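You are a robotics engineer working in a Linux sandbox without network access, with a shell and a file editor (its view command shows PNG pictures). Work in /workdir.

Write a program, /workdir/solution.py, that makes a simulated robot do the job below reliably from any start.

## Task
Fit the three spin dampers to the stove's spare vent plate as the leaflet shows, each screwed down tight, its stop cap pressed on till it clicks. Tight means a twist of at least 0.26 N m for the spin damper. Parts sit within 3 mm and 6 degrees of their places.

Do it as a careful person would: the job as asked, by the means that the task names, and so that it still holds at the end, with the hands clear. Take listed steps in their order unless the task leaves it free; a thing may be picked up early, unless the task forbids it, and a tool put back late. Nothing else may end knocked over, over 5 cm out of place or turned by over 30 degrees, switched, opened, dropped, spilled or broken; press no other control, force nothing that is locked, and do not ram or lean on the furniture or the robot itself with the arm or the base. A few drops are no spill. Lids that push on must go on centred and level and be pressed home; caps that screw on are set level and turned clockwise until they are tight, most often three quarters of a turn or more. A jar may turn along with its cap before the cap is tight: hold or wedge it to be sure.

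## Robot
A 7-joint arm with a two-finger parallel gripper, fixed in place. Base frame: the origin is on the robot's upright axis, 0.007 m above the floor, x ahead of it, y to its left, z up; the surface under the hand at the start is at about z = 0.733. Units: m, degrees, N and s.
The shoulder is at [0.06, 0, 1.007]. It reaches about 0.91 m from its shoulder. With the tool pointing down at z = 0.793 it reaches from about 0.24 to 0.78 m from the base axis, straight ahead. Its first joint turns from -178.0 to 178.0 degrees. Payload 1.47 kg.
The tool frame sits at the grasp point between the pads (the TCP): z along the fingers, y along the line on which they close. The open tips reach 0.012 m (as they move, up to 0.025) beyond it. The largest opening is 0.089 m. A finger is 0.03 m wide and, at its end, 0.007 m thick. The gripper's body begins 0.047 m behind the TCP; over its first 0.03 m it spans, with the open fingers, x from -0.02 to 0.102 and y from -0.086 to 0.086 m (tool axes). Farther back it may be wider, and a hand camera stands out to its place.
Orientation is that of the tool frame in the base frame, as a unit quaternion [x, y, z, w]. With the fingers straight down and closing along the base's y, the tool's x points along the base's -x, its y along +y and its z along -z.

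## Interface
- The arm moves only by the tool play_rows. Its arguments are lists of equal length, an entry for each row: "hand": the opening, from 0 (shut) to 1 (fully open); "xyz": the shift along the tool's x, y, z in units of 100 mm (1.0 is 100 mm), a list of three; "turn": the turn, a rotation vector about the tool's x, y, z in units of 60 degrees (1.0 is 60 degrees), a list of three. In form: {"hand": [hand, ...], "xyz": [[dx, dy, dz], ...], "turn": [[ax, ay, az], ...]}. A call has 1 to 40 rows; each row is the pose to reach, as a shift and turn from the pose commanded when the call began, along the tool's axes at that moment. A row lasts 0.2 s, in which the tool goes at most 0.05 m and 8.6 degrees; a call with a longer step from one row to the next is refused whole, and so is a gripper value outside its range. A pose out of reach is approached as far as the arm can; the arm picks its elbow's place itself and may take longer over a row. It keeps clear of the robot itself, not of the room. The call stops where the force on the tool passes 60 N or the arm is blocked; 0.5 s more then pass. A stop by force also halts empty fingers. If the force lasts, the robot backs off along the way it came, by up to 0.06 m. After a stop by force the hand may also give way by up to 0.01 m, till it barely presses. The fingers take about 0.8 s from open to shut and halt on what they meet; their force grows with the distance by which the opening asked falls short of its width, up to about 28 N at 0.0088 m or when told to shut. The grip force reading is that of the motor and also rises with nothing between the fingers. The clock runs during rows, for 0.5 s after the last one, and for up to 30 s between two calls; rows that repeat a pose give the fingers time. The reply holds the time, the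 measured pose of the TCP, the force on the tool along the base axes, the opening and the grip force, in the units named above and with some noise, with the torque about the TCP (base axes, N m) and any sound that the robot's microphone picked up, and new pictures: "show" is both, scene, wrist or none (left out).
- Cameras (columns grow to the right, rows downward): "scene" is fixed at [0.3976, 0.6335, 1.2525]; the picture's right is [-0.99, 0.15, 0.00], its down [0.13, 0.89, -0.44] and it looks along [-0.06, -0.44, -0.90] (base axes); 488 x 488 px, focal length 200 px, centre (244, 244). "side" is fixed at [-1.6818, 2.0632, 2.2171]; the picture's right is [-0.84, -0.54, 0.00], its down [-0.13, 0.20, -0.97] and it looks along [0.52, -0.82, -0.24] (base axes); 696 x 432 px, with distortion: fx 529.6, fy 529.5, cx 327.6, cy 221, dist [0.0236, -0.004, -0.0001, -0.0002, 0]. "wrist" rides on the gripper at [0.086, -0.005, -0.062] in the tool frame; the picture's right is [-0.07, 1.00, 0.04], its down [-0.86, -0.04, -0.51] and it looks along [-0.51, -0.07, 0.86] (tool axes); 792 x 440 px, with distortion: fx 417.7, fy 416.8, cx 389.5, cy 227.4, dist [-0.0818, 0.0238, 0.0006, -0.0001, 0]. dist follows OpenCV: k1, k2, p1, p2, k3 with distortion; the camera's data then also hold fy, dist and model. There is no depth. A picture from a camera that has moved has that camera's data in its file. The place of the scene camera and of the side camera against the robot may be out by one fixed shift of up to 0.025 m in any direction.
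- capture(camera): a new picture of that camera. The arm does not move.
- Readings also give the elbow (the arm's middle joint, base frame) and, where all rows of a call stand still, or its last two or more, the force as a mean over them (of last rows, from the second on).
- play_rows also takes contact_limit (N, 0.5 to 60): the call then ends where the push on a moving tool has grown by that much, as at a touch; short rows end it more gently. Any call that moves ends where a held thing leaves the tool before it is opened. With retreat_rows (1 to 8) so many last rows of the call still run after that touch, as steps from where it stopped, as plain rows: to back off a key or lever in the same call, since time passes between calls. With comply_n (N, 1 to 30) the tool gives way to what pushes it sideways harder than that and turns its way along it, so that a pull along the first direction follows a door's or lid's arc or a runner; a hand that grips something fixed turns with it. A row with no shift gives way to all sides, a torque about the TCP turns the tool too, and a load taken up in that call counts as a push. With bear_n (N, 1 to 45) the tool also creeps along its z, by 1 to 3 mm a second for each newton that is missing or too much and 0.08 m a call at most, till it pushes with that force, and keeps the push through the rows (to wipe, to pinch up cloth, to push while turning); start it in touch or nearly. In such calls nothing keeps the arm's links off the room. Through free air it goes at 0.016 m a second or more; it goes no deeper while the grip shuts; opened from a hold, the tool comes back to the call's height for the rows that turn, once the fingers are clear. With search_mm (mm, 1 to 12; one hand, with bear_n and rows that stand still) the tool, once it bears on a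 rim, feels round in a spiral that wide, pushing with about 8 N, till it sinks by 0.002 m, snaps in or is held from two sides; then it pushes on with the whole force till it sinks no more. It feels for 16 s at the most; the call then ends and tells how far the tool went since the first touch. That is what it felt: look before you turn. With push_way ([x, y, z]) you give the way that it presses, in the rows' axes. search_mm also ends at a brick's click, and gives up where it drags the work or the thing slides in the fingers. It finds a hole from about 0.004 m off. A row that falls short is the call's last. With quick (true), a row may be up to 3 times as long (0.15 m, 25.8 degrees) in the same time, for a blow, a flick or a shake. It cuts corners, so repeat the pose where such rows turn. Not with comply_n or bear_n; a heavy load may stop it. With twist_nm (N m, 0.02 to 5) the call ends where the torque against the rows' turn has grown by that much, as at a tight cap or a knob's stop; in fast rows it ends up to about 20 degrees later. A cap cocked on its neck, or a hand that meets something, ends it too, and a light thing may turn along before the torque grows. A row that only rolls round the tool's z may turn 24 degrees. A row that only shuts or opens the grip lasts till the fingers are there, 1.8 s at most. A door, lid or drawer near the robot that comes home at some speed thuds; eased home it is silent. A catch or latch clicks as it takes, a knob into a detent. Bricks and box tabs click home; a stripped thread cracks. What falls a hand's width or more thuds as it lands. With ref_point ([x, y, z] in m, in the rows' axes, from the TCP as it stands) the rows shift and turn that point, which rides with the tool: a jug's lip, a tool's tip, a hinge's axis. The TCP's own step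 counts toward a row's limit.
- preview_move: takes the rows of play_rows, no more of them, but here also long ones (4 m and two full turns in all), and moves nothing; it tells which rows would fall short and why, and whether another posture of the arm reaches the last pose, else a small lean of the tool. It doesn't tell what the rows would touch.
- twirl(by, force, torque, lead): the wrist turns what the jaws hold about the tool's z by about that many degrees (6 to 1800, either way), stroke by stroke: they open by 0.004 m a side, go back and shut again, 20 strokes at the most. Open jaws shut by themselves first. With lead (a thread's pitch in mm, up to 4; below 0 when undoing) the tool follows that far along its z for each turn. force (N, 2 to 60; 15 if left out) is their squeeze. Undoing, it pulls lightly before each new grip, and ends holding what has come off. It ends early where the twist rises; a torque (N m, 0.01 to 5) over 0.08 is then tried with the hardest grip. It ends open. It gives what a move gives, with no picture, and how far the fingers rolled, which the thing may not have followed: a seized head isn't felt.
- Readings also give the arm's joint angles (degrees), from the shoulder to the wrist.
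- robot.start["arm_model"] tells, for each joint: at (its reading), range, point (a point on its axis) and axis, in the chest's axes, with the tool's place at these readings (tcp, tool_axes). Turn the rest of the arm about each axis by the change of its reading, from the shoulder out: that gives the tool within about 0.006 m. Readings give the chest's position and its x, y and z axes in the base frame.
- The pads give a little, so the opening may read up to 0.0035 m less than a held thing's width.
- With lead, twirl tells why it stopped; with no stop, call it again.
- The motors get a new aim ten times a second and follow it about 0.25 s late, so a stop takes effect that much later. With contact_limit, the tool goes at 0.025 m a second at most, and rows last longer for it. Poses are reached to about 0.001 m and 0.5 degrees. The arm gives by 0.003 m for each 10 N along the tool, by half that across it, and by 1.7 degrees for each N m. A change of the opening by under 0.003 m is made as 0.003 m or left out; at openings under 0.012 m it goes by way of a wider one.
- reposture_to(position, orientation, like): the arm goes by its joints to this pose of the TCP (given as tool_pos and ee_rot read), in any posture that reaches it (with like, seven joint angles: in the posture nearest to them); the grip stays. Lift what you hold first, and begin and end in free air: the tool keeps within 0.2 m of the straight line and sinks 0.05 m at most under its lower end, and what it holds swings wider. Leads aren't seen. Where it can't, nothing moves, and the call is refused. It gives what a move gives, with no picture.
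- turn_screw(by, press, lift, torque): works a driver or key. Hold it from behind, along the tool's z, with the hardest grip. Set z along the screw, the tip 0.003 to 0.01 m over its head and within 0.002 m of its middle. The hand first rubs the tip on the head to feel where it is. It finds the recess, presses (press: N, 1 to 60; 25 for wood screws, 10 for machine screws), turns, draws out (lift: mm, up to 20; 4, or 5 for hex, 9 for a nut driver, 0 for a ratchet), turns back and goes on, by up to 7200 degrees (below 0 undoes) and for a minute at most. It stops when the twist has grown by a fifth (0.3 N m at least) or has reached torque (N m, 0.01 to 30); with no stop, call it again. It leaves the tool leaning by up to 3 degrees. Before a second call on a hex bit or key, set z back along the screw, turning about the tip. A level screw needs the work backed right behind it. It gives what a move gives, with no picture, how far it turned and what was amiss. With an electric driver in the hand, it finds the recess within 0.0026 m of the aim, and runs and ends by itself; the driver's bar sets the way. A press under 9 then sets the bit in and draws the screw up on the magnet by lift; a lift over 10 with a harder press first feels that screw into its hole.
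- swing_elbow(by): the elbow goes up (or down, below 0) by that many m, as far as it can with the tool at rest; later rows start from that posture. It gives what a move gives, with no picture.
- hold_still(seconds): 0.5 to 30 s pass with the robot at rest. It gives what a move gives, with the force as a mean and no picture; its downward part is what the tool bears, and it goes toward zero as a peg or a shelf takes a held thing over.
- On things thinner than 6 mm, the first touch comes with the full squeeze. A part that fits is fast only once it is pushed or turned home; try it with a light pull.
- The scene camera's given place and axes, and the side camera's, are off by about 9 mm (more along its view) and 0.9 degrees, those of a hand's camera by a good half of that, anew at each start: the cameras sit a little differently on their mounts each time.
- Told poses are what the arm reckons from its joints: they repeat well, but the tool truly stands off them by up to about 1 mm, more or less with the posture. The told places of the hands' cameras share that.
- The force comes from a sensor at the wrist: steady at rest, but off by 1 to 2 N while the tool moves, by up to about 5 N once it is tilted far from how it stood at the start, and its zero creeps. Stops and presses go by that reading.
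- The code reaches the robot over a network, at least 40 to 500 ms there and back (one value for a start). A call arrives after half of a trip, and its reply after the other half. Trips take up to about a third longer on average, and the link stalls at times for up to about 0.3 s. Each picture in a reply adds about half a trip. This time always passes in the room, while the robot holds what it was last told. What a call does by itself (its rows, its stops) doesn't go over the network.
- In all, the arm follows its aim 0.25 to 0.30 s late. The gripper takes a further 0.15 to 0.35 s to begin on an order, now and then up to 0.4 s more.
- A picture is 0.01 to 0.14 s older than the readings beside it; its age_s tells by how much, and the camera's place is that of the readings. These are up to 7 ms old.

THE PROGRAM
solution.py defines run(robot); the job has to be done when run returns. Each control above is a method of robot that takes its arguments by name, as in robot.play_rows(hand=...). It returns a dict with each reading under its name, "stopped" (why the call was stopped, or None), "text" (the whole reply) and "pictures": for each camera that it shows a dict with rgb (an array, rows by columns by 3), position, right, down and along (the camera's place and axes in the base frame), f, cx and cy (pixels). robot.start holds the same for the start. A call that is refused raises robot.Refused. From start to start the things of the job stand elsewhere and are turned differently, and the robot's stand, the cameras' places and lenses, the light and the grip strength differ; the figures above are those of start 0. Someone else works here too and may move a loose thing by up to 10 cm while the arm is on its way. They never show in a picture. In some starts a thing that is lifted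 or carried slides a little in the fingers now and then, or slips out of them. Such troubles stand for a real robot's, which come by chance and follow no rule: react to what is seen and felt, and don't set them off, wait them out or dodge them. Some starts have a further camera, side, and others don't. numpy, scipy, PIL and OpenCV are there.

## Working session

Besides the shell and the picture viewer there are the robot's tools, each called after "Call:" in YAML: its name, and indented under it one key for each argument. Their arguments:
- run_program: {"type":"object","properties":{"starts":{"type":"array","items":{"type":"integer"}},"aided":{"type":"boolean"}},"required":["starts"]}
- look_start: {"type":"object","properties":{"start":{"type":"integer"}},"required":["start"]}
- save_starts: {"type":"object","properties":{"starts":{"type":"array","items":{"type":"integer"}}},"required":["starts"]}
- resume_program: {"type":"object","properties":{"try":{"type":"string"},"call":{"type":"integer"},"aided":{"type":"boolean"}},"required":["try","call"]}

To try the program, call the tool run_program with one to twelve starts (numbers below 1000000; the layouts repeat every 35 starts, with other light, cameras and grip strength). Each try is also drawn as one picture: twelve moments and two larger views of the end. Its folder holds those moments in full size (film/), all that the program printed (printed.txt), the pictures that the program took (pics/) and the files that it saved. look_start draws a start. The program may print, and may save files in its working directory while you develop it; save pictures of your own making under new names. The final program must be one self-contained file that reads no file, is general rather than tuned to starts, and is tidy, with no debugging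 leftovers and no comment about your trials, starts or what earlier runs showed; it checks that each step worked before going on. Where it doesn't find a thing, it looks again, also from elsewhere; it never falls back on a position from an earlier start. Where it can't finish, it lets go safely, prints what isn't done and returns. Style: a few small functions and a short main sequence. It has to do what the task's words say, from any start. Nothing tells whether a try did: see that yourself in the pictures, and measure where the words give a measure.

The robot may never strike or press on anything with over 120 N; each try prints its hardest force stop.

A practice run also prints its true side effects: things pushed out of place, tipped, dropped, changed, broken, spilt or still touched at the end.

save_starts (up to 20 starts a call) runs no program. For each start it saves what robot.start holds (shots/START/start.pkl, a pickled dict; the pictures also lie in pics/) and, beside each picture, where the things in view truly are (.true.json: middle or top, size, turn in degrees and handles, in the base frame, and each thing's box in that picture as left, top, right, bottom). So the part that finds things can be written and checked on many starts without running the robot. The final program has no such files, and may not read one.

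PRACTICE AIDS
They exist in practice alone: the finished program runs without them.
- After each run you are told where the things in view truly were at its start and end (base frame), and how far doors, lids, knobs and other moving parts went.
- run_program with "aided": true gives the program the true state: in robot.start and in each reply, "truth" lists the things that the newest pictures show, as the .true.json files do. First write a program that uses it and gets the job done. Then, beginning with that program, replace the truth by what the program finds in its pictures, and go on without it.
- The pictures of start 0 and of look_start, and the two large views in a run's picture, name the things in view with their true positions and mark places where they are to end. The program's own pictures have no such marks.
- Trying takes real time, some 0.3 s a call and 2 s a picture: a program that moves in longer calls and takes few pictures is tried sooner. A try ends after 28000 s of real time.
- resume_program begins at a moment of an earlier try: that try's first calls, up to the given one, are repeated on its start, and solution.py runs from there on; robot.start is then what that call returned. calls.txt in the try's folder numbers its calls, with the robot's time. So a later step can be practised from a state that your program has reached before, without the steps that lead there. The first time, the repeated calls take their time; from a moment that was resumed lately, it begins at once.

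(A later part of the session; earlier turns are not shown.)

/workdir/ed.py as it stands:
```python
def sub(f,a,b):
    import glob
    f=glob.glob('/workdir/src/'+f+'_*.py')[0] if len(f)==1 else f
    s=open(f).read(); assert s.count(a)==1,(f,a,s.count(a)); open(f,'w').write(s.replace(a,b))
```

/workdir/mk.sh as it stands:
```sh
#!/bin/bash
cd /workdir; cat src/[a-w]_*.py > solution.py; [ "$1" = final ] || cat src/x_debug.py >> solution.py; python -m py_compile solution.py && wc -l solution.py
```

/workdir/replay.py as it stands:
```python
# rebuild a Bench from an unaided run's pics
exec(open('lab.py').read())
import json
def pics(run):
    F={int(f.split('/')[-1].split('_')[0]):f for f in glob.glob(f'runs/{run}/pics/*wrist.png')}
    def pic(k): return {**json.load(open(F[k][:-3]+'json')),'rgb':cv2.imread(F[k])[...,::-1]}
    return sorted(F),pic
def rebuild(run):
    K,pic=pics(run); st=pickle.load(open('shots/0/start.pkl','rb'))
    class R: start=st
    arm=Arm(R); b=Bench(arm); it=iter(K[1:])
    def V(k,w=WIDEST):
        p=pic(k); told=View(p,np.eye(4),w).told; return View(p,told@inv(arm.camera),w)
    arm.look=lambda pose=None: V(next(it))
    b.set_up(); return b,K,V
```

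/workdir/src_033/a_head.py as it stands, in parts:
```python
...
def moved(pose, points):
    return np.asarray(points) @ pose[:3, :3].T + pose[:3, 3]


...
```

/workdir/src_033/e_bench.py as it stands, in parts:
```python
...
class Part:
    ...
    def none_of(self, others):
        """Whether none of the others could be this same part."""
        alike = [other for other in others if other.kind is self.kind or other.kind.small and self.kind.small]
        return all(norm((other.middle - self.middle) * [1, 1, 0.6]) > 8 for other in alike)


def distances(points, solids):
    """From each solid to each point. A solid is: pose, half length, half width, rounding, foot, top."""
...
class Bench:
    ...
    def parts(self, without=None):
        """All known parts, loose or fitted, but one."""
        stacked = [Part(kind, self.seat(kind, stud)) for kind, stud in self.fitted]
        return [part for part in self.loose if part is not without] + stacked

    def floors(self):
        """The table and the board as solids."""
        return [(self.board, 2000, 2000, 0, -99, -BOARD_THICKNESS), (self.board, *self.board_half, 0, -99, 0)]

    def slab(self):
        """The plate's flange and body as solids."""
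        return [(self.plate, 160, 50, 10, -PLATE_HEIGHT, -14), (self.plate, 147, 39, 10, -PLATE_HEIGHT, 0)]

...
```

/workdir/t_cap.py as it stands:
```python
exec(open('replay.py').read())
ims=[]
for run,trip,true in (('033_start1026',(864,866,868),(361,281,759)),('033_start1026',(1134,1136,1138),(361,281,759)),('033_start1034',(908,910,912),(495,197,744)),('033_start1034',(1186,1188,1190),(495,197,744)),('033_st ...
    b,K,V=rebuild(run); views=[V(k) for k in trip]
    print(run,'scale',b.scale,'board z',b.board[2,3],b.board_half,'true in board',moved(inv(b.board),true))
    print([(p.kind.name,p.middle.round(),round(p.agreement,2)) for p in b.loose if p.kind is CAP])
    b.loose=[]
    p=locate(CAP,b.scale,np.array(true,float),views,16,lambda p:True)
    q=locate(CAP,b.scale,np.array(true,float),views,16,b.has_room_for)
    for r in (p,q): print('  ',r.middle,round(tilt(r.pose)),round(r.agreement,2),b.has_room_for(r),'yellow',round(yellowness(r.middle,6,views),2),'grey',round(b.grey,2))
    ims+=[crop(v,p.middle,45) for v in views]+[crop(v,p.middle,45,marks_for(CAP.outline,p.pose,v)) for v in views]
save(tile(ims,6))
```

View /workdir/pics/a.png

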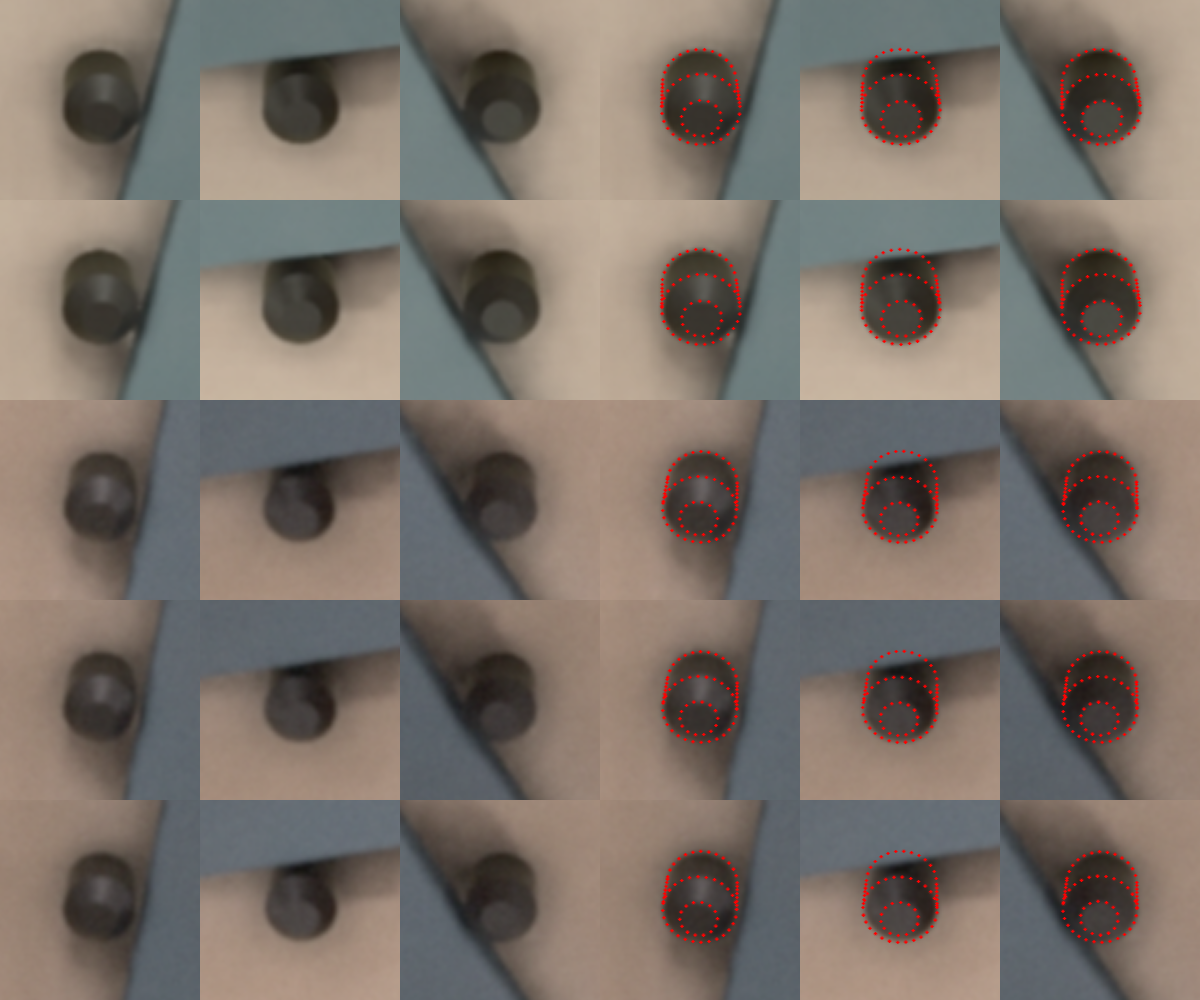

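```bash
cd /workdir && python - <<'E'
from ed import sub
sub('e','''        """Whether a part is neither a known one nor sunk into the table, the board or the plate."""
        raised = moved(part.pose, part.kind.rims) + [0, 0, 8]
        return part.none_of(self.parts(without)) and distances(raised, self.floors() + self.slab()).min() > 0
''','''        """Whether a part is neither a known one nor sunk well into the table, the board or the plate."""
        raised = moved(part.pose, part.kind.rims) + [0, 0, 8]
        cores = [(pose, x - 5, y - 5, *rest) for pose, x, y, *rest in self.floors() + self.slab()]
        return part.none_of(self.parts(without)) and distances(raised, cores).min() > 0
''')
E
./mk.sh final
cat >> t_cap.py <<'E'
E
sed -i 's/^    ims+=/    b.loose=[q]; b.fitted=[(k,s) for k in KINDS[:3] for s in range(3)]; g=choose_grip(b,q,True); print("  grip",g and (origin(g.held),round(slant(g.tool)),round(roll_of(g.tool)),g.opening))\n    ims+=/' t_cap.py; python t_cap.py | grep -v "^\[("; ls t_*
```

```text
1483 solution.py
033_start1026 scale 1.0746567037769705 board z 760.868275855344 [376.6 113.4] true in board [ -49.4 -121.6   -1.9]
   [361.1 280.5 758.6] 1 0.73 True yellow 0.2 grey 0.25
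   [361.1 280.5 758.6] 1 0.73 True yellow 0.2 grey 0.25
  grip (array([11. , -0. , 29.6]), 1, 3, np.float64(31.19450726043153))
033_start1026 scale 1.0746567037769705 board z 760.868275855344 [376.6 113.4] true in board [ -49.4 -121.6   -1.9]
   [360.9 280.7 758.5] 0 0.73 True yellow 0.21 grey 0.25
   [360.9 280.7 758.5] 0 0.73 True yellow 0.21 grey 0.25
  grip (array([11. , -0. , 29.6]), 0, -8, np.float64(31.19450726043153))
033_start1034 scale 1.0188474427486374 board z 747.2252652559812 [383.5 109.7] true in board [ 110.4 -118.6   -3.2]
   [495.5 197.5 744.2] 1 0.69 True yellow 0.19 grey 0.19
   [495.5 197.5 744.2] 1 0.69 True yellow 0.19 grey 0.19
  grip (array([11. , -0. , 29.1]), 1, -9, np.float64(30.301559083978198))
033_start1034 scale 1.0188474427486374 board z 747.2252652559812 [383.5 109.7] true in board [ 110.4 -118.6   -3.2]
   [495.6 197.6 744.3] 1 0.69 True yellow 0.18 grey 0.19
   [495.6 197.6 744.3] 1 0.69 True yellow 0.18 grey 0.19
  grip (array([11. , -0. , 29.1]), 1, -17, np.float64(30.301559083978198))
033_start1034 scale 1.0188474427486374 board z 747.2252652559812 [383.5 109.7] true in board [ 110.4 -118.6   -3.2]
   [495.3 197.7 744.4] 1 0.67 True yellow 0.19 grey 0.19
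   [495.3 197.7 744.4] 1 0.67 True yellow 0.19 grey 0.19
  grip (array([11. , -0. , 29.1]), 1, -16, np.float64(30.301559083978198))
t_1002.py
t_bench.py
t_board.py
t_cal.py
t_cand.py
t_cand2.py
t_cap.py
t_case.py
t_chain.py
t_col.py
t_col2.py
t_col3.py
t_dome.py
t_drop.py
t_drop2.py
t_false.py
t_flip.py
t_fp.py
t_fp2.py
t_fp3.py
t_grip.py
t_grip2.py
t_held.py
t_ik.py
t_leaf.py
t_loc.py
t_out.py
t_plate.py
t_prof.py
t_search.py
t_seen.py
t_setup.py
t_slip.py
t_start.py
t_stray.py
t_surv.py
t_surv2.py
t_twist.py
```

```bash
cd /workdir && cp solution.py final_034.py && rm -rf src_034 && cp -r src src_034
```

```text
(no output)
```

Call:
run_program:
  starts: [1026,1034,1036,1037,1038,1039,1040,1041,1042,1043,1044,1045]
  aided: false

```text
start 1026: the program ran to its end; ended at 1962 s after 852 calls; force stops 0; side effects: none; picture: runs/034_start1026/film.png
truly, at the start (base frame, m): vent plate middle [0.509, 0.363, 0.807], turned -44.0 degrees; spark screen middle [0.611, 0.063, 0.767], turned 148.0 degrees; brass collar middle [0.313, 0.279, 0.755], turned -45.0 degrees; spark screen middle [0.703, 0.203, 0.767], turned 155.0 degrees; brass collar middle [0.444, 0.249, 0.766], turned -14.0 degrees; spark screen middle [0.769, 0.137, 0.767], turned 119.0 degrees; brass collar middle [0.378, 0.355, 0.766], turned -1.0 degrees; spin damper middle [0.228, 0.389, 0.775], turned -132.0 degrees; stop cap middle [0.361, 0.281, 0.759], turned 114.0 degrees; spin damper middle [0.336, 0.527, 0.778], turned -165.0 degrees; stop cap middle [0.479, 0.237, 0.77], turned -33.0 degrees; spin damper middle [0.23, 0.604, 0.778], turned 58.0 degrees; stop cap middle [0.401, 0.228, 0.759], turned -146.0 degrees
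truly, at the end (base frame, m): vent plate middle [0.511, 0.364, 0.807], turned -44.0 degrees; spark screen middle [0.511, 0.364, 0.795], turned 54.0 degrees; spark screen middle [0.43, 0.443, 0.795], turned -144.0 degrees; spark screen middle [0.591, 0.285, 0.795], turned -97.0 degrees; spin damper middle [0.511, 0.364, 0.814], turned 20.0 degrees; stop cap middle [0.511, 0.364, 0.853], turned -180.0 degrees; spin damper middle [0.591, 0.285, 0.814], turned 10.0 degrees; stop cap middle [0.43, 0.443, 0.853], turned -8.0 degrees; spin damper middle [0.43, 0.443, 0.814], turned 61.0 degrees; stop cap middle [0.591, 0.285, 0.853], turned -91.0 degrees; damper parts board middle [0.482, 0.335, 0.755], turned -44.0 degrees; damper leaflet middle [0.675, 0.524, 0.882], turned -32.0 degrees
truly, parts that move: brown mailer front wall turns from 90 (shut) to 0 (open) degrees: 0 at the start, 0 to 0 on the way, 0 at the end; brown mailer right inner wall turns from 90 (shut) to 0 (open) degrees: 0 at the start, 0 to 0 on the way, 0 at the end; brown mailer left outer wall turns from 90 (shut) to 0 (open) degrees: -0 at the start, -0 to -0 on the way, -0 at the end; brown mailer right outer wall turns from 90 (shut) to 0 (open) degrees: -0 at the start, -0 to -0 on the way, -0 at the end; brown mailer right front ear turns from 90 (shut) to 0 (open) degrees: -0 at the start, -0 to -0 on the way, -0 at the end; brown mailer left front ear turns from 90 (shut) to 0 (open) degrees: -0 at the start, -0 to -0 on the way, -0 at the end; brown mailer left inner wall turns from 90 (shut) to 0 (open) degrees: 0 at the start, 0 to 0 on the way, 0 at the end
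Done: damper 1 is tight at 0.73 N m and its cap has clicked on.
Done: damper 2 is tight at 0.77 N m and its cap has clicked on.
Done: damper 3 is tight at 0.79 N m and its cap has clicked on.

start 1034: the program ran to its end; ended at 2056 s after 894 calls; force stops 0; side effects: none; picture: runs/034_start1034/film.png
truly, at the start (base frame, m): vent plate middle [0.531, 0.374, 0.791], turned -47.0 degrees; spark screen middle [0.586, 0.066, 0.748], turned 60.0 degrees; brass collar middle [0.328, 0.418, 0.752], turned 11.0 degrees; spark screen middle [0.713, 0.213, 0.753], turned 52.0 degrees; brass collar middle [0.395, 0.343, 0.752], turned -76.0 degrees; spark screen middle [0.789, 0.12, 0.753], turned -107.0 degrees; brass collar middle [0.429, 0.271, 0.741], turned 42.0 degrees; spin damper middle [0.312, 0.506, 0.764], turned 119.0 degrees; stop cap middle [0.508, 0.232, 0.756], turned -54.0 degrees; spin damper middle [0.408, 0.556, 0.764], turned 132.0 degrees; stop cap middle [0.449, 0.304, 0.756], turned 117.0 degrees; spin damper middle [0.267, 0.627, 0.764], turned 58.0 degrees; stop cap middle [0.495, 0.197, 0.744], turned 106.0 degrees; damper parts board middle [0.514, 0.357, 0.741], turned -50.0 degrees
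truly, at the end (base frame, m): vent plate middle [0.532, 0.375, 0.791], turned -47.0 degrees; spin damper middle [0.46, 0.454, 0.797], turned -153.0 degrees; stop cap middle [0.605, 0.297, 0.834], turned -125.0 degrees; spin damper middle [0.605, 0.297, 0.797], turned -113.0 degrees; stop cap middle [0.46, 0.454, 0.834], turned 10.0 degrees; spin damper middle [0.532, 0.375, 0.797], turned 108.0 degrees; stop cap middle [0.532, 0.375, 0.834], turned 24.0 degrees; damper parts board middle [0.515, 0.358, 0.741], turned -50.0 degrees; damper leaflet middle [0.711, 0.606, 0.868], turned -50.0 degrees
Done: damper 1 is tight at 0.79 N m and its cap has clicked on.
Done: damper 2 is tight at 0.76 N m and its cap has clicked on.
Done: damper 3 is tight at 0.71 N m and its cap has clicked on.

start 1036: the program ran to its end; ended at 2364 s after 942 calls; force stops 0; side effects: none; picture: runs/034_start1036/film.png
truly, at the start (base frame, m): vent plate middle [0.456, 0.455, 0.791], turned -49.0 degrees; spark screen middle [0.549, 0.136, 0.753], turned 97.0 degrees; brass collar middle [0.249, 0.479, 0.752], turned -133.0 degrees; spark screen middle [0.608, 0.294, 0.753], turned 148.0 degrees; brass collar middle [0.398, 0.383, 0.752], turned -81.0 degrees; spark screen middle [0.708, 0.188, 0.753], turned -132.0 degrees; brass collar middle [0.295, 0.388, 0.74], turned -123.0 degrees; spin damper middle [0.162, 0.58, 0.764], turned -25.0 degrees; stop cap middle [0.338, 0.374, 0.756], turned 83.0 degrees; spin damper middle [0.312, 0.652, 0.764], turned 7.0 degrees; stop cap middle [0.384, 0.332, 0.756], turned 147.0 degrees; spin damper middle [0.224, 0.7, 0.764], turned 94.0 degrees; stop cap middle [0.446, 0.256, 0.756], turned 77.0 degrees
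truly, at the end (base frame, m): vent plate middle [0.458, 0.457, 0.791], turned -49.0 degrees; spark screen middle [0.459, 0.457, 0.779], turned 154.0 degrees; spark screen middle [0.389, 0.538, 0.779], turned 152.0 degrees; spark screen middle [0.528, 0.376, 0.779], turned -117.0 degrees; spin damper middle [0.458, 0.457, 0.798], turned -173.0 degrees; stop cap middle [0.527, 0.376, 0.834], turned 145.0 degrees; spin damper middle [0.388, 0.538, 0.798], turned -164.0 degrees; stop cap middle [0.458, 0.457, 0.834], turned 25.0 degrees; spin damper middle [0.527, 0.376, 0.798], turned 146.0 degrees; stop cap middle [0.388, 0.538, 0.834], turned 4.0 degrees; damper parts board middle [0.428, 0.431, 0.741], turned -49.0 degrees; damper leaflet middle [0.687, 0.538, 0.868], turned -45.0 degrees
truly, parts that move: brown mailer right outer wall turns from 90 (shut) to 0 (open) degrees: -0 at the start, -0 to -0 on the way, -0 at the end; brown mailer front wall turns from 90 (shut) to 0 (open) degrees: 0 at the start, 0 to 0 on the way, 0 at the end; brown mailer right inner wall turns from 90 (shut) to 0 (open) degrees: 0 at the start, 0 to 0 on the way, 0 at the end; brown mailer back wall turns from 90 (shut) to 0 (open) degrees: -0 at the start, -0 to -0 on the way, -0 at the end; brown mailer left outer wall turns from 90 (shut) to 0 (open) degrees: -0 at the start, -0 to -0 on the way, -0 at the end; brown mailer left front ear turns from 90 (shut) to 0 (open) degrees: -0 at the start, -0 to -0 on the way, -0 at the end; brown mailer lid turns from 90 (shut) to 0 (open) degrees: -0 at the start, -0 to -0 on the way, -0 at the end; brown mailer left inner wall turns from 90 (shut) to 0 (open) degrees: 0 at the start, 0 to 0 on the way, 0 at the end
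Setback: the stop cap has been moved.
Done: damper 1 is tight at 0.63 N m and its cap has clicked on.
Done: damper 2 is tight at 0.50 N m and its cap has clicked on.
Done: damper 3 is tight at 0.41 N m and its cap has clicked on.

start 1037: the program ran to its end; ended at 2121 s after 987 calls; force stops 0; side effects: none; picture: runs/034_start1037/film.png
truly, at the start (base frame, m): vent plate middle [0.481, 0.378, 0.803], turned -41.0 degrees; spark screen middle [0.636, 0.119, 0.764], turned -3.0 degrees; brass collar middle [0.235, 0.384, 0.752], turned -72.0 degrees; spark screen middle [0.661, 0.234, 0.764], turned -66.0 degrees; spark screen middle [0.739, 0.182, 0.764], turned 29.0 degrees; brass collar middle [0.373, 0.328, 0.763], turned -178.0 degrees; spin damper middle [0.171, 0.456, 0.772], turned 127.0 degrees; stop cap middle [0.409, 0.267, 0.767], turned -76.0 degrees; spin damper middle [0.303, 0.559, 0.775], turned 132.0 degrees; stop cap middle [0.409, 0.324, 0.767], turned -171.0 degrees; spin damper middle [0.27, 0.664, 0.775], turned 79.0 degrees; stop cap middle [0.582, 0.164, 0.767], turned 42.0 degrees
truly, at the end (base frame, m): vent plate middle [0.477, 0.376, 0.803], turned -48.0 degrees; spin damper middle [0.551, 0.293, 0.81], turned 9.0 degrees; stop cap middle [0.477, 0.376, 0.848], turned 53.0 degrees; spin damper middle [0.402, 0.458, 0.81], turned -119.0 degrees; stop cap middle [0.551, 0.293, 0.848], turned 63.0 degrees; spin damper middle [0.477, 0.376, 0.81], turned -160.0 degrees; stop cap middle [0.402, 0.458, 0.848], turned 82.0 degrees; damper parts board middle [0.454, 0.367, 0.752], turned -42.0 degrees; damper leaflet middle [0.621, 0.584, 0.879], turned -51.0 degrees
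Setback: the part slipped out of the fingers.
Setback: the spin damper does not go onto the stud.
Done: damper 1 is tight at 0.39 N m and its cap has clicked on.
Done: damper 2 is tight at 0.46 N m and its cap has clicked on.
Done: damper 3 is tight at 0.41 N m and its cap has clicked on.

start 1038: the program ran to its end; ended at 2911 s after 1244 calls; force stops 0; side effects: none; picture: runs/034_start1038/film.png
truly, at the start (base frame, m): vent plate middle [0.381, 0.431, 0.789], turned -41.0 degrees; spark screen middle [0.514, 0.149, 0.75], turned 58.0 degrees; brass collar middle [0.165, 0.38, 0.739], turned 24.0 degrees; spark screen middle [0.569, 0.287, 0.75], turned 163.0 degrees; brass collar middle [0.366, 0.292, 0.75], turned -152.0 degrees; spark screen middle [0.62, 0.188, 0.75], turned -141.0 degrees; brass collar middle [0.245, 0.373, 0.75], turned 137.0 degrees; spin damper middle [0.143, 0.523, 0.762], turned -115.0 degrees; stop cap middle [0.295, 0.318, 0.753], turned -40.0 degrees; spin damper middle [0.225, 0.604, 0.762], turned 141.0 degrees; stop cap middle [0.332, 0.286, 0.753], turned 23.0 degrees; spin damper middle [0.049, 0.647, 0.757], turned 168.0 degrees; stop cap middle [0.439, 0.229, 0.753], turned 49.0 degrees; damper parts board middle [0.355, 0.403, 0.739], turned -41.0 degrees; damper leaflet middle [0.456, 0.649, 0.866], turned -34.0 degrees
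truly, at the end (base frame, m): vent plate middle [0.382, 0.432, 0.789], turned -42.0 degrees; spark screen middle [0.462, 0.36, 0.777], turned 136.0 degrees; spark screen middle [0.3, 0.504, 0.777], turned -155.0 degrees; spark screen middle [0.381, 0.432, 0.777], turned -49.0 degrees; spin damper middle [0.463, 0.36, 0.796], turned 92.0 degrees; stop cap middle [0.382, 0.432, 0.833], turned -67.0 degrees; spin damper middle [0.301, 0.504, 0.796], turned 145.0 degrees; stop cap middle [0.463, 0.36, 0.833], turned 118.0 degrees; spin damper middle [0.382, 0.432, 0.796], turned 13.0 degrees; stop cap middle [0.301, 0.504, 0.833], turned 59.0 degrees; damper parts board middle [0.356, 0.403, 0.739], turned -42.0 degrees; damper leaflet middle [0.456, 0.649, 0.866], turned -34.0 degrees
truly, parts that move: brown mailer front wall turns from 90 (shut) to 0 (open) degrees: 0 at the start, 0 to 0 on the way, 0 at the end; brown mailer right inner wall turns from 90 (shut) to 0 (open) degrees: 0 at the start, 0 to 0 on the way, 0 at the end; brown mailer right outer wall turns from 90 (shut) to 0 (open) degrees: -0 at the start, -0 to -0 on the way, -0 at the end; brown mailer left outer wall turns from 90 (shut) to 0 (open) degrees: -0 at the start, -0 to -0 on the way, -0 at the end; brown mailer left inner wall turns from 90 (shut) to 0 (open) degrees: 0 at the start, 0 to 0 on the way, 0 at the end; brown mailer back wall turns from 90 (shut) to 0 (open) degrees: -0 at the start, -0 to -0 on the way, -0 at the end; brown mailer lid turns from 90 (shut) to 0 (open) degrees: -0 at the start, -0 to -0 on the way, -0 at the end
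Setback: the part slipped out of the fingers.
Setback: a stop cap is not where it seemed to be.
Setback: no loose stop cap is to be seen.
Setback: a stop cap is not where it seemed to be.
Setback: no loose stop cap is to be seen.
Done: damper 1 is tight at 0.54 N m and its cap has clicked on.
Done: damper 2 is tight at 0.45 N m and its cap has clicked on.
Done: damper 3 is tight at 0.45 N m and its cap has clicked on.

start 1039: the program ran to its end; ended at 2183 s after 963 calls; force stops 0; side effects: none; picture: runs/034_start1039/film.png
truly, at the start (base frame, m): vent plate middle [0.546, 0.382, 0.789], turned -52.0 degrees; spark screen middle [0.591, 0.073, 0.751], turned 13.0 degrees; spark screen middle [0.674, 0.205, 0.751], turned -11.0 degrees; brass collar middle [0.475, 0.213, 0.75], turned 112.0 degrees; spark screen middle [0.747, 0.092, 0.751], turned -7.0 degrees; brass collar middle [0.454, 0.276, 0.75], turned 177.0 degrees; spin damper middle [0.294, 0.445, 0.762], turned 6.0 degrees; stop cap middle [0.454, 0.306, 0.754], turned 56.0 degrees; spin damper middle [0.412, 0.549, 0.762], turned 134.0 degrees; stop cap middle [0.502, 0.235, 0.754], turned 14.0 degrees; spin damper middle [0.278, 0.605, 0.762], turned -63.0 degrees; stop cap middle [0.489, 0.202, 0.754], turned 157.0 degrees
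truly, at the end (base frame, m): vent plate middle [0.549, 0.385, 0.789], turned -53.0 degrees; spark screen middle [0.613, 0.301, 0.777], turned 109.0 degrees; spark screen middle [0.485, 0.47, 0.777], turned 43.0 degrees; spark screen middle [0.548, 0.385, 0.777], turned 145.0 degrees; spin damper middle [0.549, 0.385, 0.795], turned 1.0 degrees; stop cap middle [0.613, 0.301, 0.832], turned -165.0 degrees; spin damper middle [0.613, 0.301, 0.795], turned 82.0 degrees; stop cap middle [0.485, 0.469, 0.832], turned -47.0 degrees; spin damper middle [0.485, 0.469, 0.795], turned 131.0 degrees; stop cap middle [0.549, 0.385, 0.832], turned -119.0 degrees; damper parts board middle [0.504, 0.359, 0.739], turned -52.0 degrees; damper leaflet middle [0.712, 0.549, 0.866], turned -61.0 degrees
truly, parts that move: brown mailer left outer wall turns from 90 (shut) to 0 (open) degrees: -0 at the start, -0 to -0 on the way, -0 at the end; brown mailer left inner wall turns from 90 (shut) to 0 (open) degrees: -0 at the start, -0 to -0 on the way, -0 at the end; brown mailer front wall turns from 90 (shut) to 0 (open) degrees: 0 at the start, 0 to 0 on the way, 0 at the end; brown mailer back wall turns from 90 (shut) to 0 (open) degrees: -0 at the start, -0 to -0 on the way, -0 at the end
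Setback: the part slipped out of the fingers.
Setback: the part slipped out of the fingers.
Done: damper 1 is tight at 0.50 N m and its cap has clicked on.
Done: damper 2 is tight at 0.58 N m and its cap has clicked on.
Done: damper 3 is tight at 0.56 N m and its cap has clicked on.

start 1040: the program ran to its end; ended at 1979 s after 863 calls; force stops 0; side effects: none; picture: runs/034_start1040/film.png
truly, at the start (base frame, m): vent plate middle [0.405, 0.526, 0.796], turned -39.0 degrees; spark screen middle [0.507, 0.211, 0.745], turned -73.0 degrees; spark screen middle [0.605, 0.378, 0.757], turned -56.0 degrees; brass collar middle [0.346, 0.399, 0.756], turned 132.0 degrees; spark screen middle [0.641, 0.238, 0.757], turned 7.0 degrees; spin damper middle [0.11, 0.55, 0.764], turned -43.0 degrees; stop cap middle [0.332, 0.429, 0.76], turned -118.0 degrees; spin damper middle [0.225, 0.679, 0.768], turned 5.0 degrees; stop cap middle [0.393, 0.414, 0.76], turned 98.0 degrees; spin damper middle [0.103, 0.726, 0.768], turned 27.0 degrees; stop cap middle [0.444, 0.271, 0.748], turned -149.0 degrees; damper parts board middle [0.382, 0.497, 0.745], turned -39.0 degrees
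truly, at the end (base frame, m): vent plate middle [0.406, 0.527, 0.796], turned -40.0 degrees; spark screen middle [0.406, 0.528, 0.784], turned 80.0 degrees; spark screen middle [0.322, 0.598, 0.784], turned -177.0 degrees; spark screen middle [0.491, 0.457, 0.784], turned 79.0 degrees; spin damper middle [0.406, 0.527, 0.803], turned 152.0 degrees; stop cap middle [0.491, 0.457, 0.84], turned -46.0 degrees; spin damper middle [0.322, 0.598, 0.803], turned 102.0 degrees; stop cap middle [0.406, 0.527, 0.84], turned -95.0 degrees; spin damper middle [0.491, 0.457, 0.803], turned 143.0 degrees; stop cap middle [0.322, 0.598, 0.84], turned 179.0 degrees; damper parts board middle [0.382, 0.498, 0.745], turned -39.0 degrees; damper leaflet middle [0.491, 0.763, 0.872], turned -31.0 degrees
Done: damper 1 is tight at 0.76 N m and its cap has clicked on.
Done: damper 2 is tight at 0.50 N m and its cap has clicked on.
Done: damper 3 is tight at 0.52 N m and its cap has clicked on.

start 1041: the program ran to its end; ended at 1910 s after 900 calls; force stops 0; side effects: none; picture: runs/034_start1041/film.png
truly, at the start (base frame, m): vent plate middle [0.624, -0.077, 0.788], turned -95.0 degrees; spark screen middle [0.516, -0.399, 0.748], turned -14.0 degrees; brass collar middle [0.556, 0.225, 0.747], turned 138.0 degrees; spark screen middle [0.619, -0.313, 0.748], turned 96.0 degrees; brass collar middle [0.491, -0.063, 0.747], turned 124.0 degrees; spark screen middle [0.628, -0.408, 0.748], turned 134.0 degrees; brass collar middle [0.484, -0.112, 0.747], turned 117.0 degrees; spin damper middle [0.516, 0.103, 0.76], turned 75.0 degrees; stop cap middle [0.524, 0.005, 0.751], turned 80.0 degrees; spin damper middle [0.669, 0.165, 0.76], turned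 91.0 degrees; stop cap middle [0.519, -0.03, 0.751], turned -149.0 degrees; spin damper middle [0.623, 0.281, 0.76], turned -81.0 degrees; stop cap middle [0.439, -0.194, 0.739], turned 90.0 degrees; damper parts board middle [0.587, -0.073, 0.736], turned -95.0 degrees
truly, at the end (base frame, m): vent plate middle [0.626, -0.077, 0.788], turned -96.0 degrees; spark screen middle [0.615, -0.191, 0.776], turned 65.0 degrees; spark screen middle [0.637, 0.035, 0.776], turned -164.0 degrees; spark screen middle [0.626, -0.078, 0.776], turned -118.0 degrees; spin damper middle [0.626, -0.077, 0.795], turned 53.0 degrees; stop cap middle [0.626, -0.077, 0.834], turned 103.0 degrees; spin damper middle [0.615, -0.19, 0.795], turned 42.0 degrees; stop cap middle [0.615, -0.19, 0.834], turned -145.0 degrees; spin damper middle [0.637, 0.035, 0.795], turned -175.0 degrees; stop cap middle [0.637, 0.035, 0.834], turned 39.0 degrees; damper parts board middle [0.587, -0.074, 0.736], turned -95.0 degrees; damper leaflet middle [0.857, -0.149, 0.863], turned -108.0 degrees
truly, parts that move: brown mailer front wall turns from 90 (shut) to 0 (open) degrees: 0 at the start, 0 to 0 on the way, 0 at the end; brown mailer right outer wall turns from 90 (shut) to 0 (open) degrees: -0 at the start, -0 to -0 on the way, -0 at the end; brown mailer left outer wall turns from 90 (shut) to 0 (open) degrees: -0 at the start, -0 to -0 on the way, -0 at the end; brown mailer left inner wall turns from 90 (shut) to 0 (open) degrees: 0 at the start, 0 to 0 on the way, 0 at the end
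Done: damper 1 is tight at 0.47 N m and its cap has clicked on.
Done: damper 2 is tight at 0.76 N m and its cap has clicked on.
Done: damper 3 is tight at 0.40 N m and its cap has clicked on.

start 1042: the program ran to its end; ended at 1896 s after 876 calls; force stops 0; side effects: none; picture: runs/034_start1042/film.png
truly, at the start (base frame, m): vent plate middle [0.557, 0.415, 0.79], turned -46.0 degrees; spark screen middle [0.665, 0.197, 0.753], turned -43.0 degrees; spark screen middle [0.73, 0.245, 0.753], turned -41.0 degrees; brass collar middle [0.483, 0.301, 0.753], turned -2.0 degrees; spark screen middle [0.765, 0.127, 0.753], turned 123.0 degrees; brass collar middle [0.528, 0.224, 0.741], turned -131.0 degrees; spin damper middle [0.357, 0.498, 0.764], turned 153.0 degrees; stop cap middle [0.49, 0.366, 0.756], turned 66.0 degrees; spin damper middle [0.397, 0.6, 0.764], turned 130.0 degrees; stop cap middle [0.517, 0.255, 0.756], turned 99.0 degrees; spin damper middle [0.34, 0.679, 0.764], turned 43.0 degrees; stop cap middle [0.389, 0.36, 0.745], turned -76.0 degrees
truly, at the end (base frame, m): vent plate middle [0.559, 0.417, 0.79], turned -46.0 degrees; spark screen middle [0.631, 0.343, 0.779], turned 46.0 degrees; spark screen middle [0.488, 0.492, 0.779], turned -39.0 degrees; spark screen middle [0.559, 0.418, 0.779], turned 112.0 degrees; spin damper middle [0.63, 0.343, 0.796], turned 84.0 degrees; stop cap middle [0.488, 0.491, 0.831], turned 158.0 degrees; spin damper middle [0.488, 0.491, 0.796], turned -138.0 degrees; stop cap middle [0.63, 0.343, 0.831], turned -149.0 degrees; spin damper middle [0.559, 0.417, 0.796], turned 33.0 degrees; stop cap middle [0.559, 0.417, 0.831], turned -151.0 degrees; damper parts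 board middle [0.546, 0.378, 0.742], turned -45.0 degrees; damper leaflet middle [0.659, 0.602, 0.869], turned -43.0 degrees
truly, parts that move: brown mailer front wall turns from 90 (shut) to 0 (open) degrees: 0 at the start, 0 to 0 on the way, 0 at the end; brown mailer right outer wall turns from 90 (shut) to 0 (open) degrees: -0 at the start, -0 to -0 on the way, -0 at the end; brown mailer right inner wall turns from 90 (shut) to 0 (open) degrees: -0 at the start, -0 to -0 on the way, -0 at the end
Done: damper 1 is tight at 0.42 N m and its cap has clicked on.
Done: damper 2 is tight at 0.44 N m and its cap has clicked on.
Done: damper 3 is tight at 0.44 N m and its cap has clicked on.

start 1043: the program ran to its end; ended at 2084 s after 907 calls; force stops 0; side effects: none; picture: runs/034_start1043/film.png
truly, at the start (base frame, m): vent plate middle [0.477, 0.346, 0.786], turned -40.0 degrees; spark screen middle [0.566, 0.092, 0.75], turned -174.0 degrees; brass collar middle [0.239, 0.304, 0.738], turned -22.0 degrees; spark screen middle [0.644, 0.203, 0.75], turned -129.0 degrees; brass collar middle [0.35, 0.333, 0.75], turned -101.0 degrees; brass collar middle [0.383, 0.263, 0.75], turned 7.0 degrees; spin damper middle [0.215, 0.431, 0.761], turned -95.0 degrees; stop cap middle [0.35, 0.251, 0.753], turned -163.0 degrees; spin damper middle [0.291, 0.526, 0.761], turned -126.0 degrees; stop cap middle [0.405, 0.2, 0.753], turned 108.0 degrees; spin damper middle [0.175, 0.616, 0.757], turned -145.0 degrees; stop cap middle [0.282, 0.37, 0.753], turned -146.0 degrees; damper parts board middle [0.43, 0.324, 0.739], turned -40.0 degrees
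truly, at the end (base frame, m): vent plate middle [0.479, 0.348, 0.786], turned -40.0 degrees; spark screen middle [0.556, 0.283, 0.775], turned -59.0 degrees; spark screen middle [0.402, 0.413, 0.775], turned -146.0 degrees; spin damper middle [0.556, 0.283, 0.792], turned -40.0 degrees; stop cap middle [0.556, 0.283, 0.827], turned -86.0 degrees; spin damper middle [0.402, 0.412, 0.792], turned 101.0 degrees; stop cap middle [0.479, 0.348, 0.827], turned -180.0 degrees; spin damper middle [0.479, 0.348, 0.792], turned -29.0 degrees; stop cap middle [0.402, 0.412, 0.827], turned 145.0 degrees; damper parts board middle [0.431, 0.324, 0.739], turned -40.0 degrees; damper leaflet middle [0.668, 0.507, 0.866], turned -42.0 degrees
truly, parts that move: brown mailer front wall turns from 90 (shut) to 0 (open) degrees: 0 at the start, 0 to 0 on the way, 0 at the end; brown mailer left front ear turns from 90 (shut) to 0 (open) degrees: -0 at the start, -0 to -0 on the way, -0 at the end; brown mailer back wall turns from 90 (shut) to 0 (open) degrees: -0 at the start, -0 to -0 on the way, -0 at the end; brown mailer left back ear turns from 90 (shut) to 0 (open) degrees: 0 at the start, 0 to 0 on the way, 0 at the end; brown mailer left outer wall turns from 90 (shut) to 0 (open) degrees: -0 at the start, -0 to -0 on the way, -0 at the end; brown mailer lid turns from 90 (shut) to 0 (open) degrees: -0 at the start, -0 to -0 on the way, -0 at the end; brown mailer left lid wing turns from 90 (shut) to 0 (open) degrees: 0 at the start, 0 to 0 on the way, 0 at the end; brown mailer left inner wall turns from 90 (shut) to 0 (open) degrees: -0 at the start, -0 to -0 on the way, -0 at the end
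Setback: the brass collar has been moved.
Done: damper 1 is tight at 0.55 N m and its cap has clicked on.
Done: damper 2 is tight at 0.55 N m and its cap has clicked on.
Done: damper 3 is tight at 0.57 N m and its cap has clicked on.

start 1044: the program ran to its end; ended at 2035 s after 947 calls; force stops 0; side effects: none; picture: runs/034_start1044/film.png
truly, at the start (base frame, m): vent plate middle [0.439, 0.556, 0.804], turned -40.0 degrees; spark screen middle [0.572, 0.242, 0.765], turned 25.0 degrees; spark screen middle [0.623, 0.397, 0.765], turned 159.0 degrees; spark screen middle [0.722, 0.326, 0.765], turned -3.0 degrees; spin damper middle [0.149, 0.558, 0.773], turned -119.0 degrees; spin damper middle [0.228, 0.722, 0.776], turned 110.0 degrees; stop cap middle [0.427, 0.363, 0.768], turned 1.0 degrees; spin damper middle [0.058, 0.694, 0.773], turned -175.0 degrees; stop cap middle [0.475, 0.414, 0.768], turned 166.0 degrees
truly, at the end (base frame, m): vent plate middle [0.44, 0.556, 0.804], turned -40.0 degrees; spark screen middle [0.525, 0.485, 0.792], turned 53.0 degrees; spark screen middle [0.354, 0.628, 0.792], turned -168.0 degrees; spark screen middle [0.44, 0.557, 0.792], turned 81.0 degrees; spin damper middle [0.525, 0.484, 0.811], turned -69.0 degrees; stop cap middle [0.525, 0.484, 0.85], turned 73.0 degrees; spin damper middle [0.44, 0.556, 0.811], turned -150.0 degrees; stop cap middle [0.354, 0.628, 0.85], turned -33.0 degrees; spin damper middle [0.354, 0.628, 0.811], turned 159.0 degrees; stop cap middle [0.44, 0.556, 0.85], turned 56.0 degrees; damper parts board middle [0.406, 0.517, 0.753], turned -40.0 degrees; damper leaflet middle [0.534, 0.811, 0.88], turned -35.0 degrees
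truly, parts that move: brown mailer front wall turns from 90 (shut) to 0 (open) degrees: 0 at the start, 0 to 0 on the way, 0 at the end; brown mailer left outer wall turns from 90 (shut) to 0 (open) degrees: -0 at the start, -0 to -0 on the way, -0 at the end; brown mailer left inner wall turns from 90 (shut) to 0 (open) degrees: 0 at the start, 0 to 0 on the way, 0 at the end
Setback: the part slipped out of the fingers.
Done: damper 1 is tight at 0.46 N m and its cap has clicked on.
Done: damper 2 is tight at 0.46 N m and its cap has clicked on.
Done: damper 3 is tight at 0.45 N m and its cap has clicked on.

start 1045: the program ran to its end; ended at 1783 s after 838 calls; force stops 0; side effects: none; picture: runs/034_start1045/film.png
truly, at the start (base frame, m): vent plate middle [0.389, 0.509, 0.794], turned -33.0 degrees; spark screen middle [0.479, 0.276, 0.753], turned 41.0 degrees; brass collar middle [0.288, 0.364, 0.741], turned 167.0 degrees; spark screen middle [0.636, 0.109, 0.741], turned -41.0 degrees; brass collar middle [0.216, 0.486, 0.753], turned -60.0 degrees; spark screen middle [0.597, 0.386, 0.753], turned -39.0 degrees; brass collar middle [0.406, 0.356, 0.753], turned 81.0 degrees; spin damper middle [0.159, 0.515, 0.765], turned -72.0 degrees; stop cap middle [0.367, 0.4, 0.757], turned -139.0 degrees; spin damper middle [0.139, 0.712, 0.765], turned 60.0 degrees; stop cap middle [0.286, 0.406, 0.757], turned 60.0 degrees; spin damper middle [0.048, 0.628, 0.765], turned 74.0 degrees; stop cap middle [0.37, 0.303, 0.745], turned -176.0 degrees; damper parts board middle [0.358, 0.488, 0.741], turned -38.0 degrees; damper leaflet middle [0.527, 0.677, 0.868], turned -31.0 degrees
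truly, at the end (base frame, m): vent plate middle [0.389, 0.51, 0.794], turned -34.0 degrees; spark screen middle [0.484, 0.448, 0.781], turned -110.0 degrees; spark screen middle [0.389, 0.511, 0.781], turned 33.0 degrees; spark screen middle [0.294, 0.573, 0.781], turned 139.0 degrees; spin damper middle [0.483, 0.447, 0.801], turned 172.0 degrees; stop cap middle [0.295, 0.573, 0.84], turned -65.0 degrees; spin damper middle [0.295, 0.573, 0.801], turned 133.0 degrees; stop cap middle [0.389, 0.51, 0.84], turned -113.0 degrees; spin damper middle [0.389, 0.51, 0.801], turned -87.0 degrees; stop cap middle [0.483, 0.447, 0.84], turned -83.0 degrees; damper parts board middle [0.359, 0.489, 0.741], turned -39.0 degrees; damper leaflet middle [0.527, 0.677, 0.868], turned -31.0 degrees
truly, parts that move: brown mailer front wall turns from 90 (shut) to 0 (open) degrees: 0 at the start, 0 to 0 on the way, 0 at the end; brown mailer right front ear turns from 90 (shut) to 0 (open) degrees: -0 at the start, -0 to -0 on the way, -0 at the end; brown mailer right outer wall turns from 90 (shut) to 0 (open) degrees: -0 at the start, -0 to -0 on the way, -0 at the end; brown mailer right inner wall turns from 90 (shut) to 0 (open) degrees: 0 at the start, 0 to 0 on the way, 0 at the end; brown mailer lid turns from 90 (shut) to 0 (open) degrees: -0 at the start, -0 to -0 on the way, -0 at the end; brown mailer back wall turns from 90 (shut) to 0 (open) degrees: -0 at the start, -0 to -0 on the way, -0 at the end; brown mailer left outer wall turns from 90 (shut) to 0 (open) degrees: -0 at the start, -0 to -0 on the way, -0 at the end; brown mailer left inner wall turns from 90 (shut) to 0 (open) degrees: 0 at the start, 0 to 0 on the way, 0 at the end
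Done: damper 1 is tight at 0.43 N m and its cap has clicked on.
Done: damper 2 is tight at 0.47 N m and its cap has clicked on.
Done: damper 3 is tight at 0.78 N m and its cap has clicked on.
```

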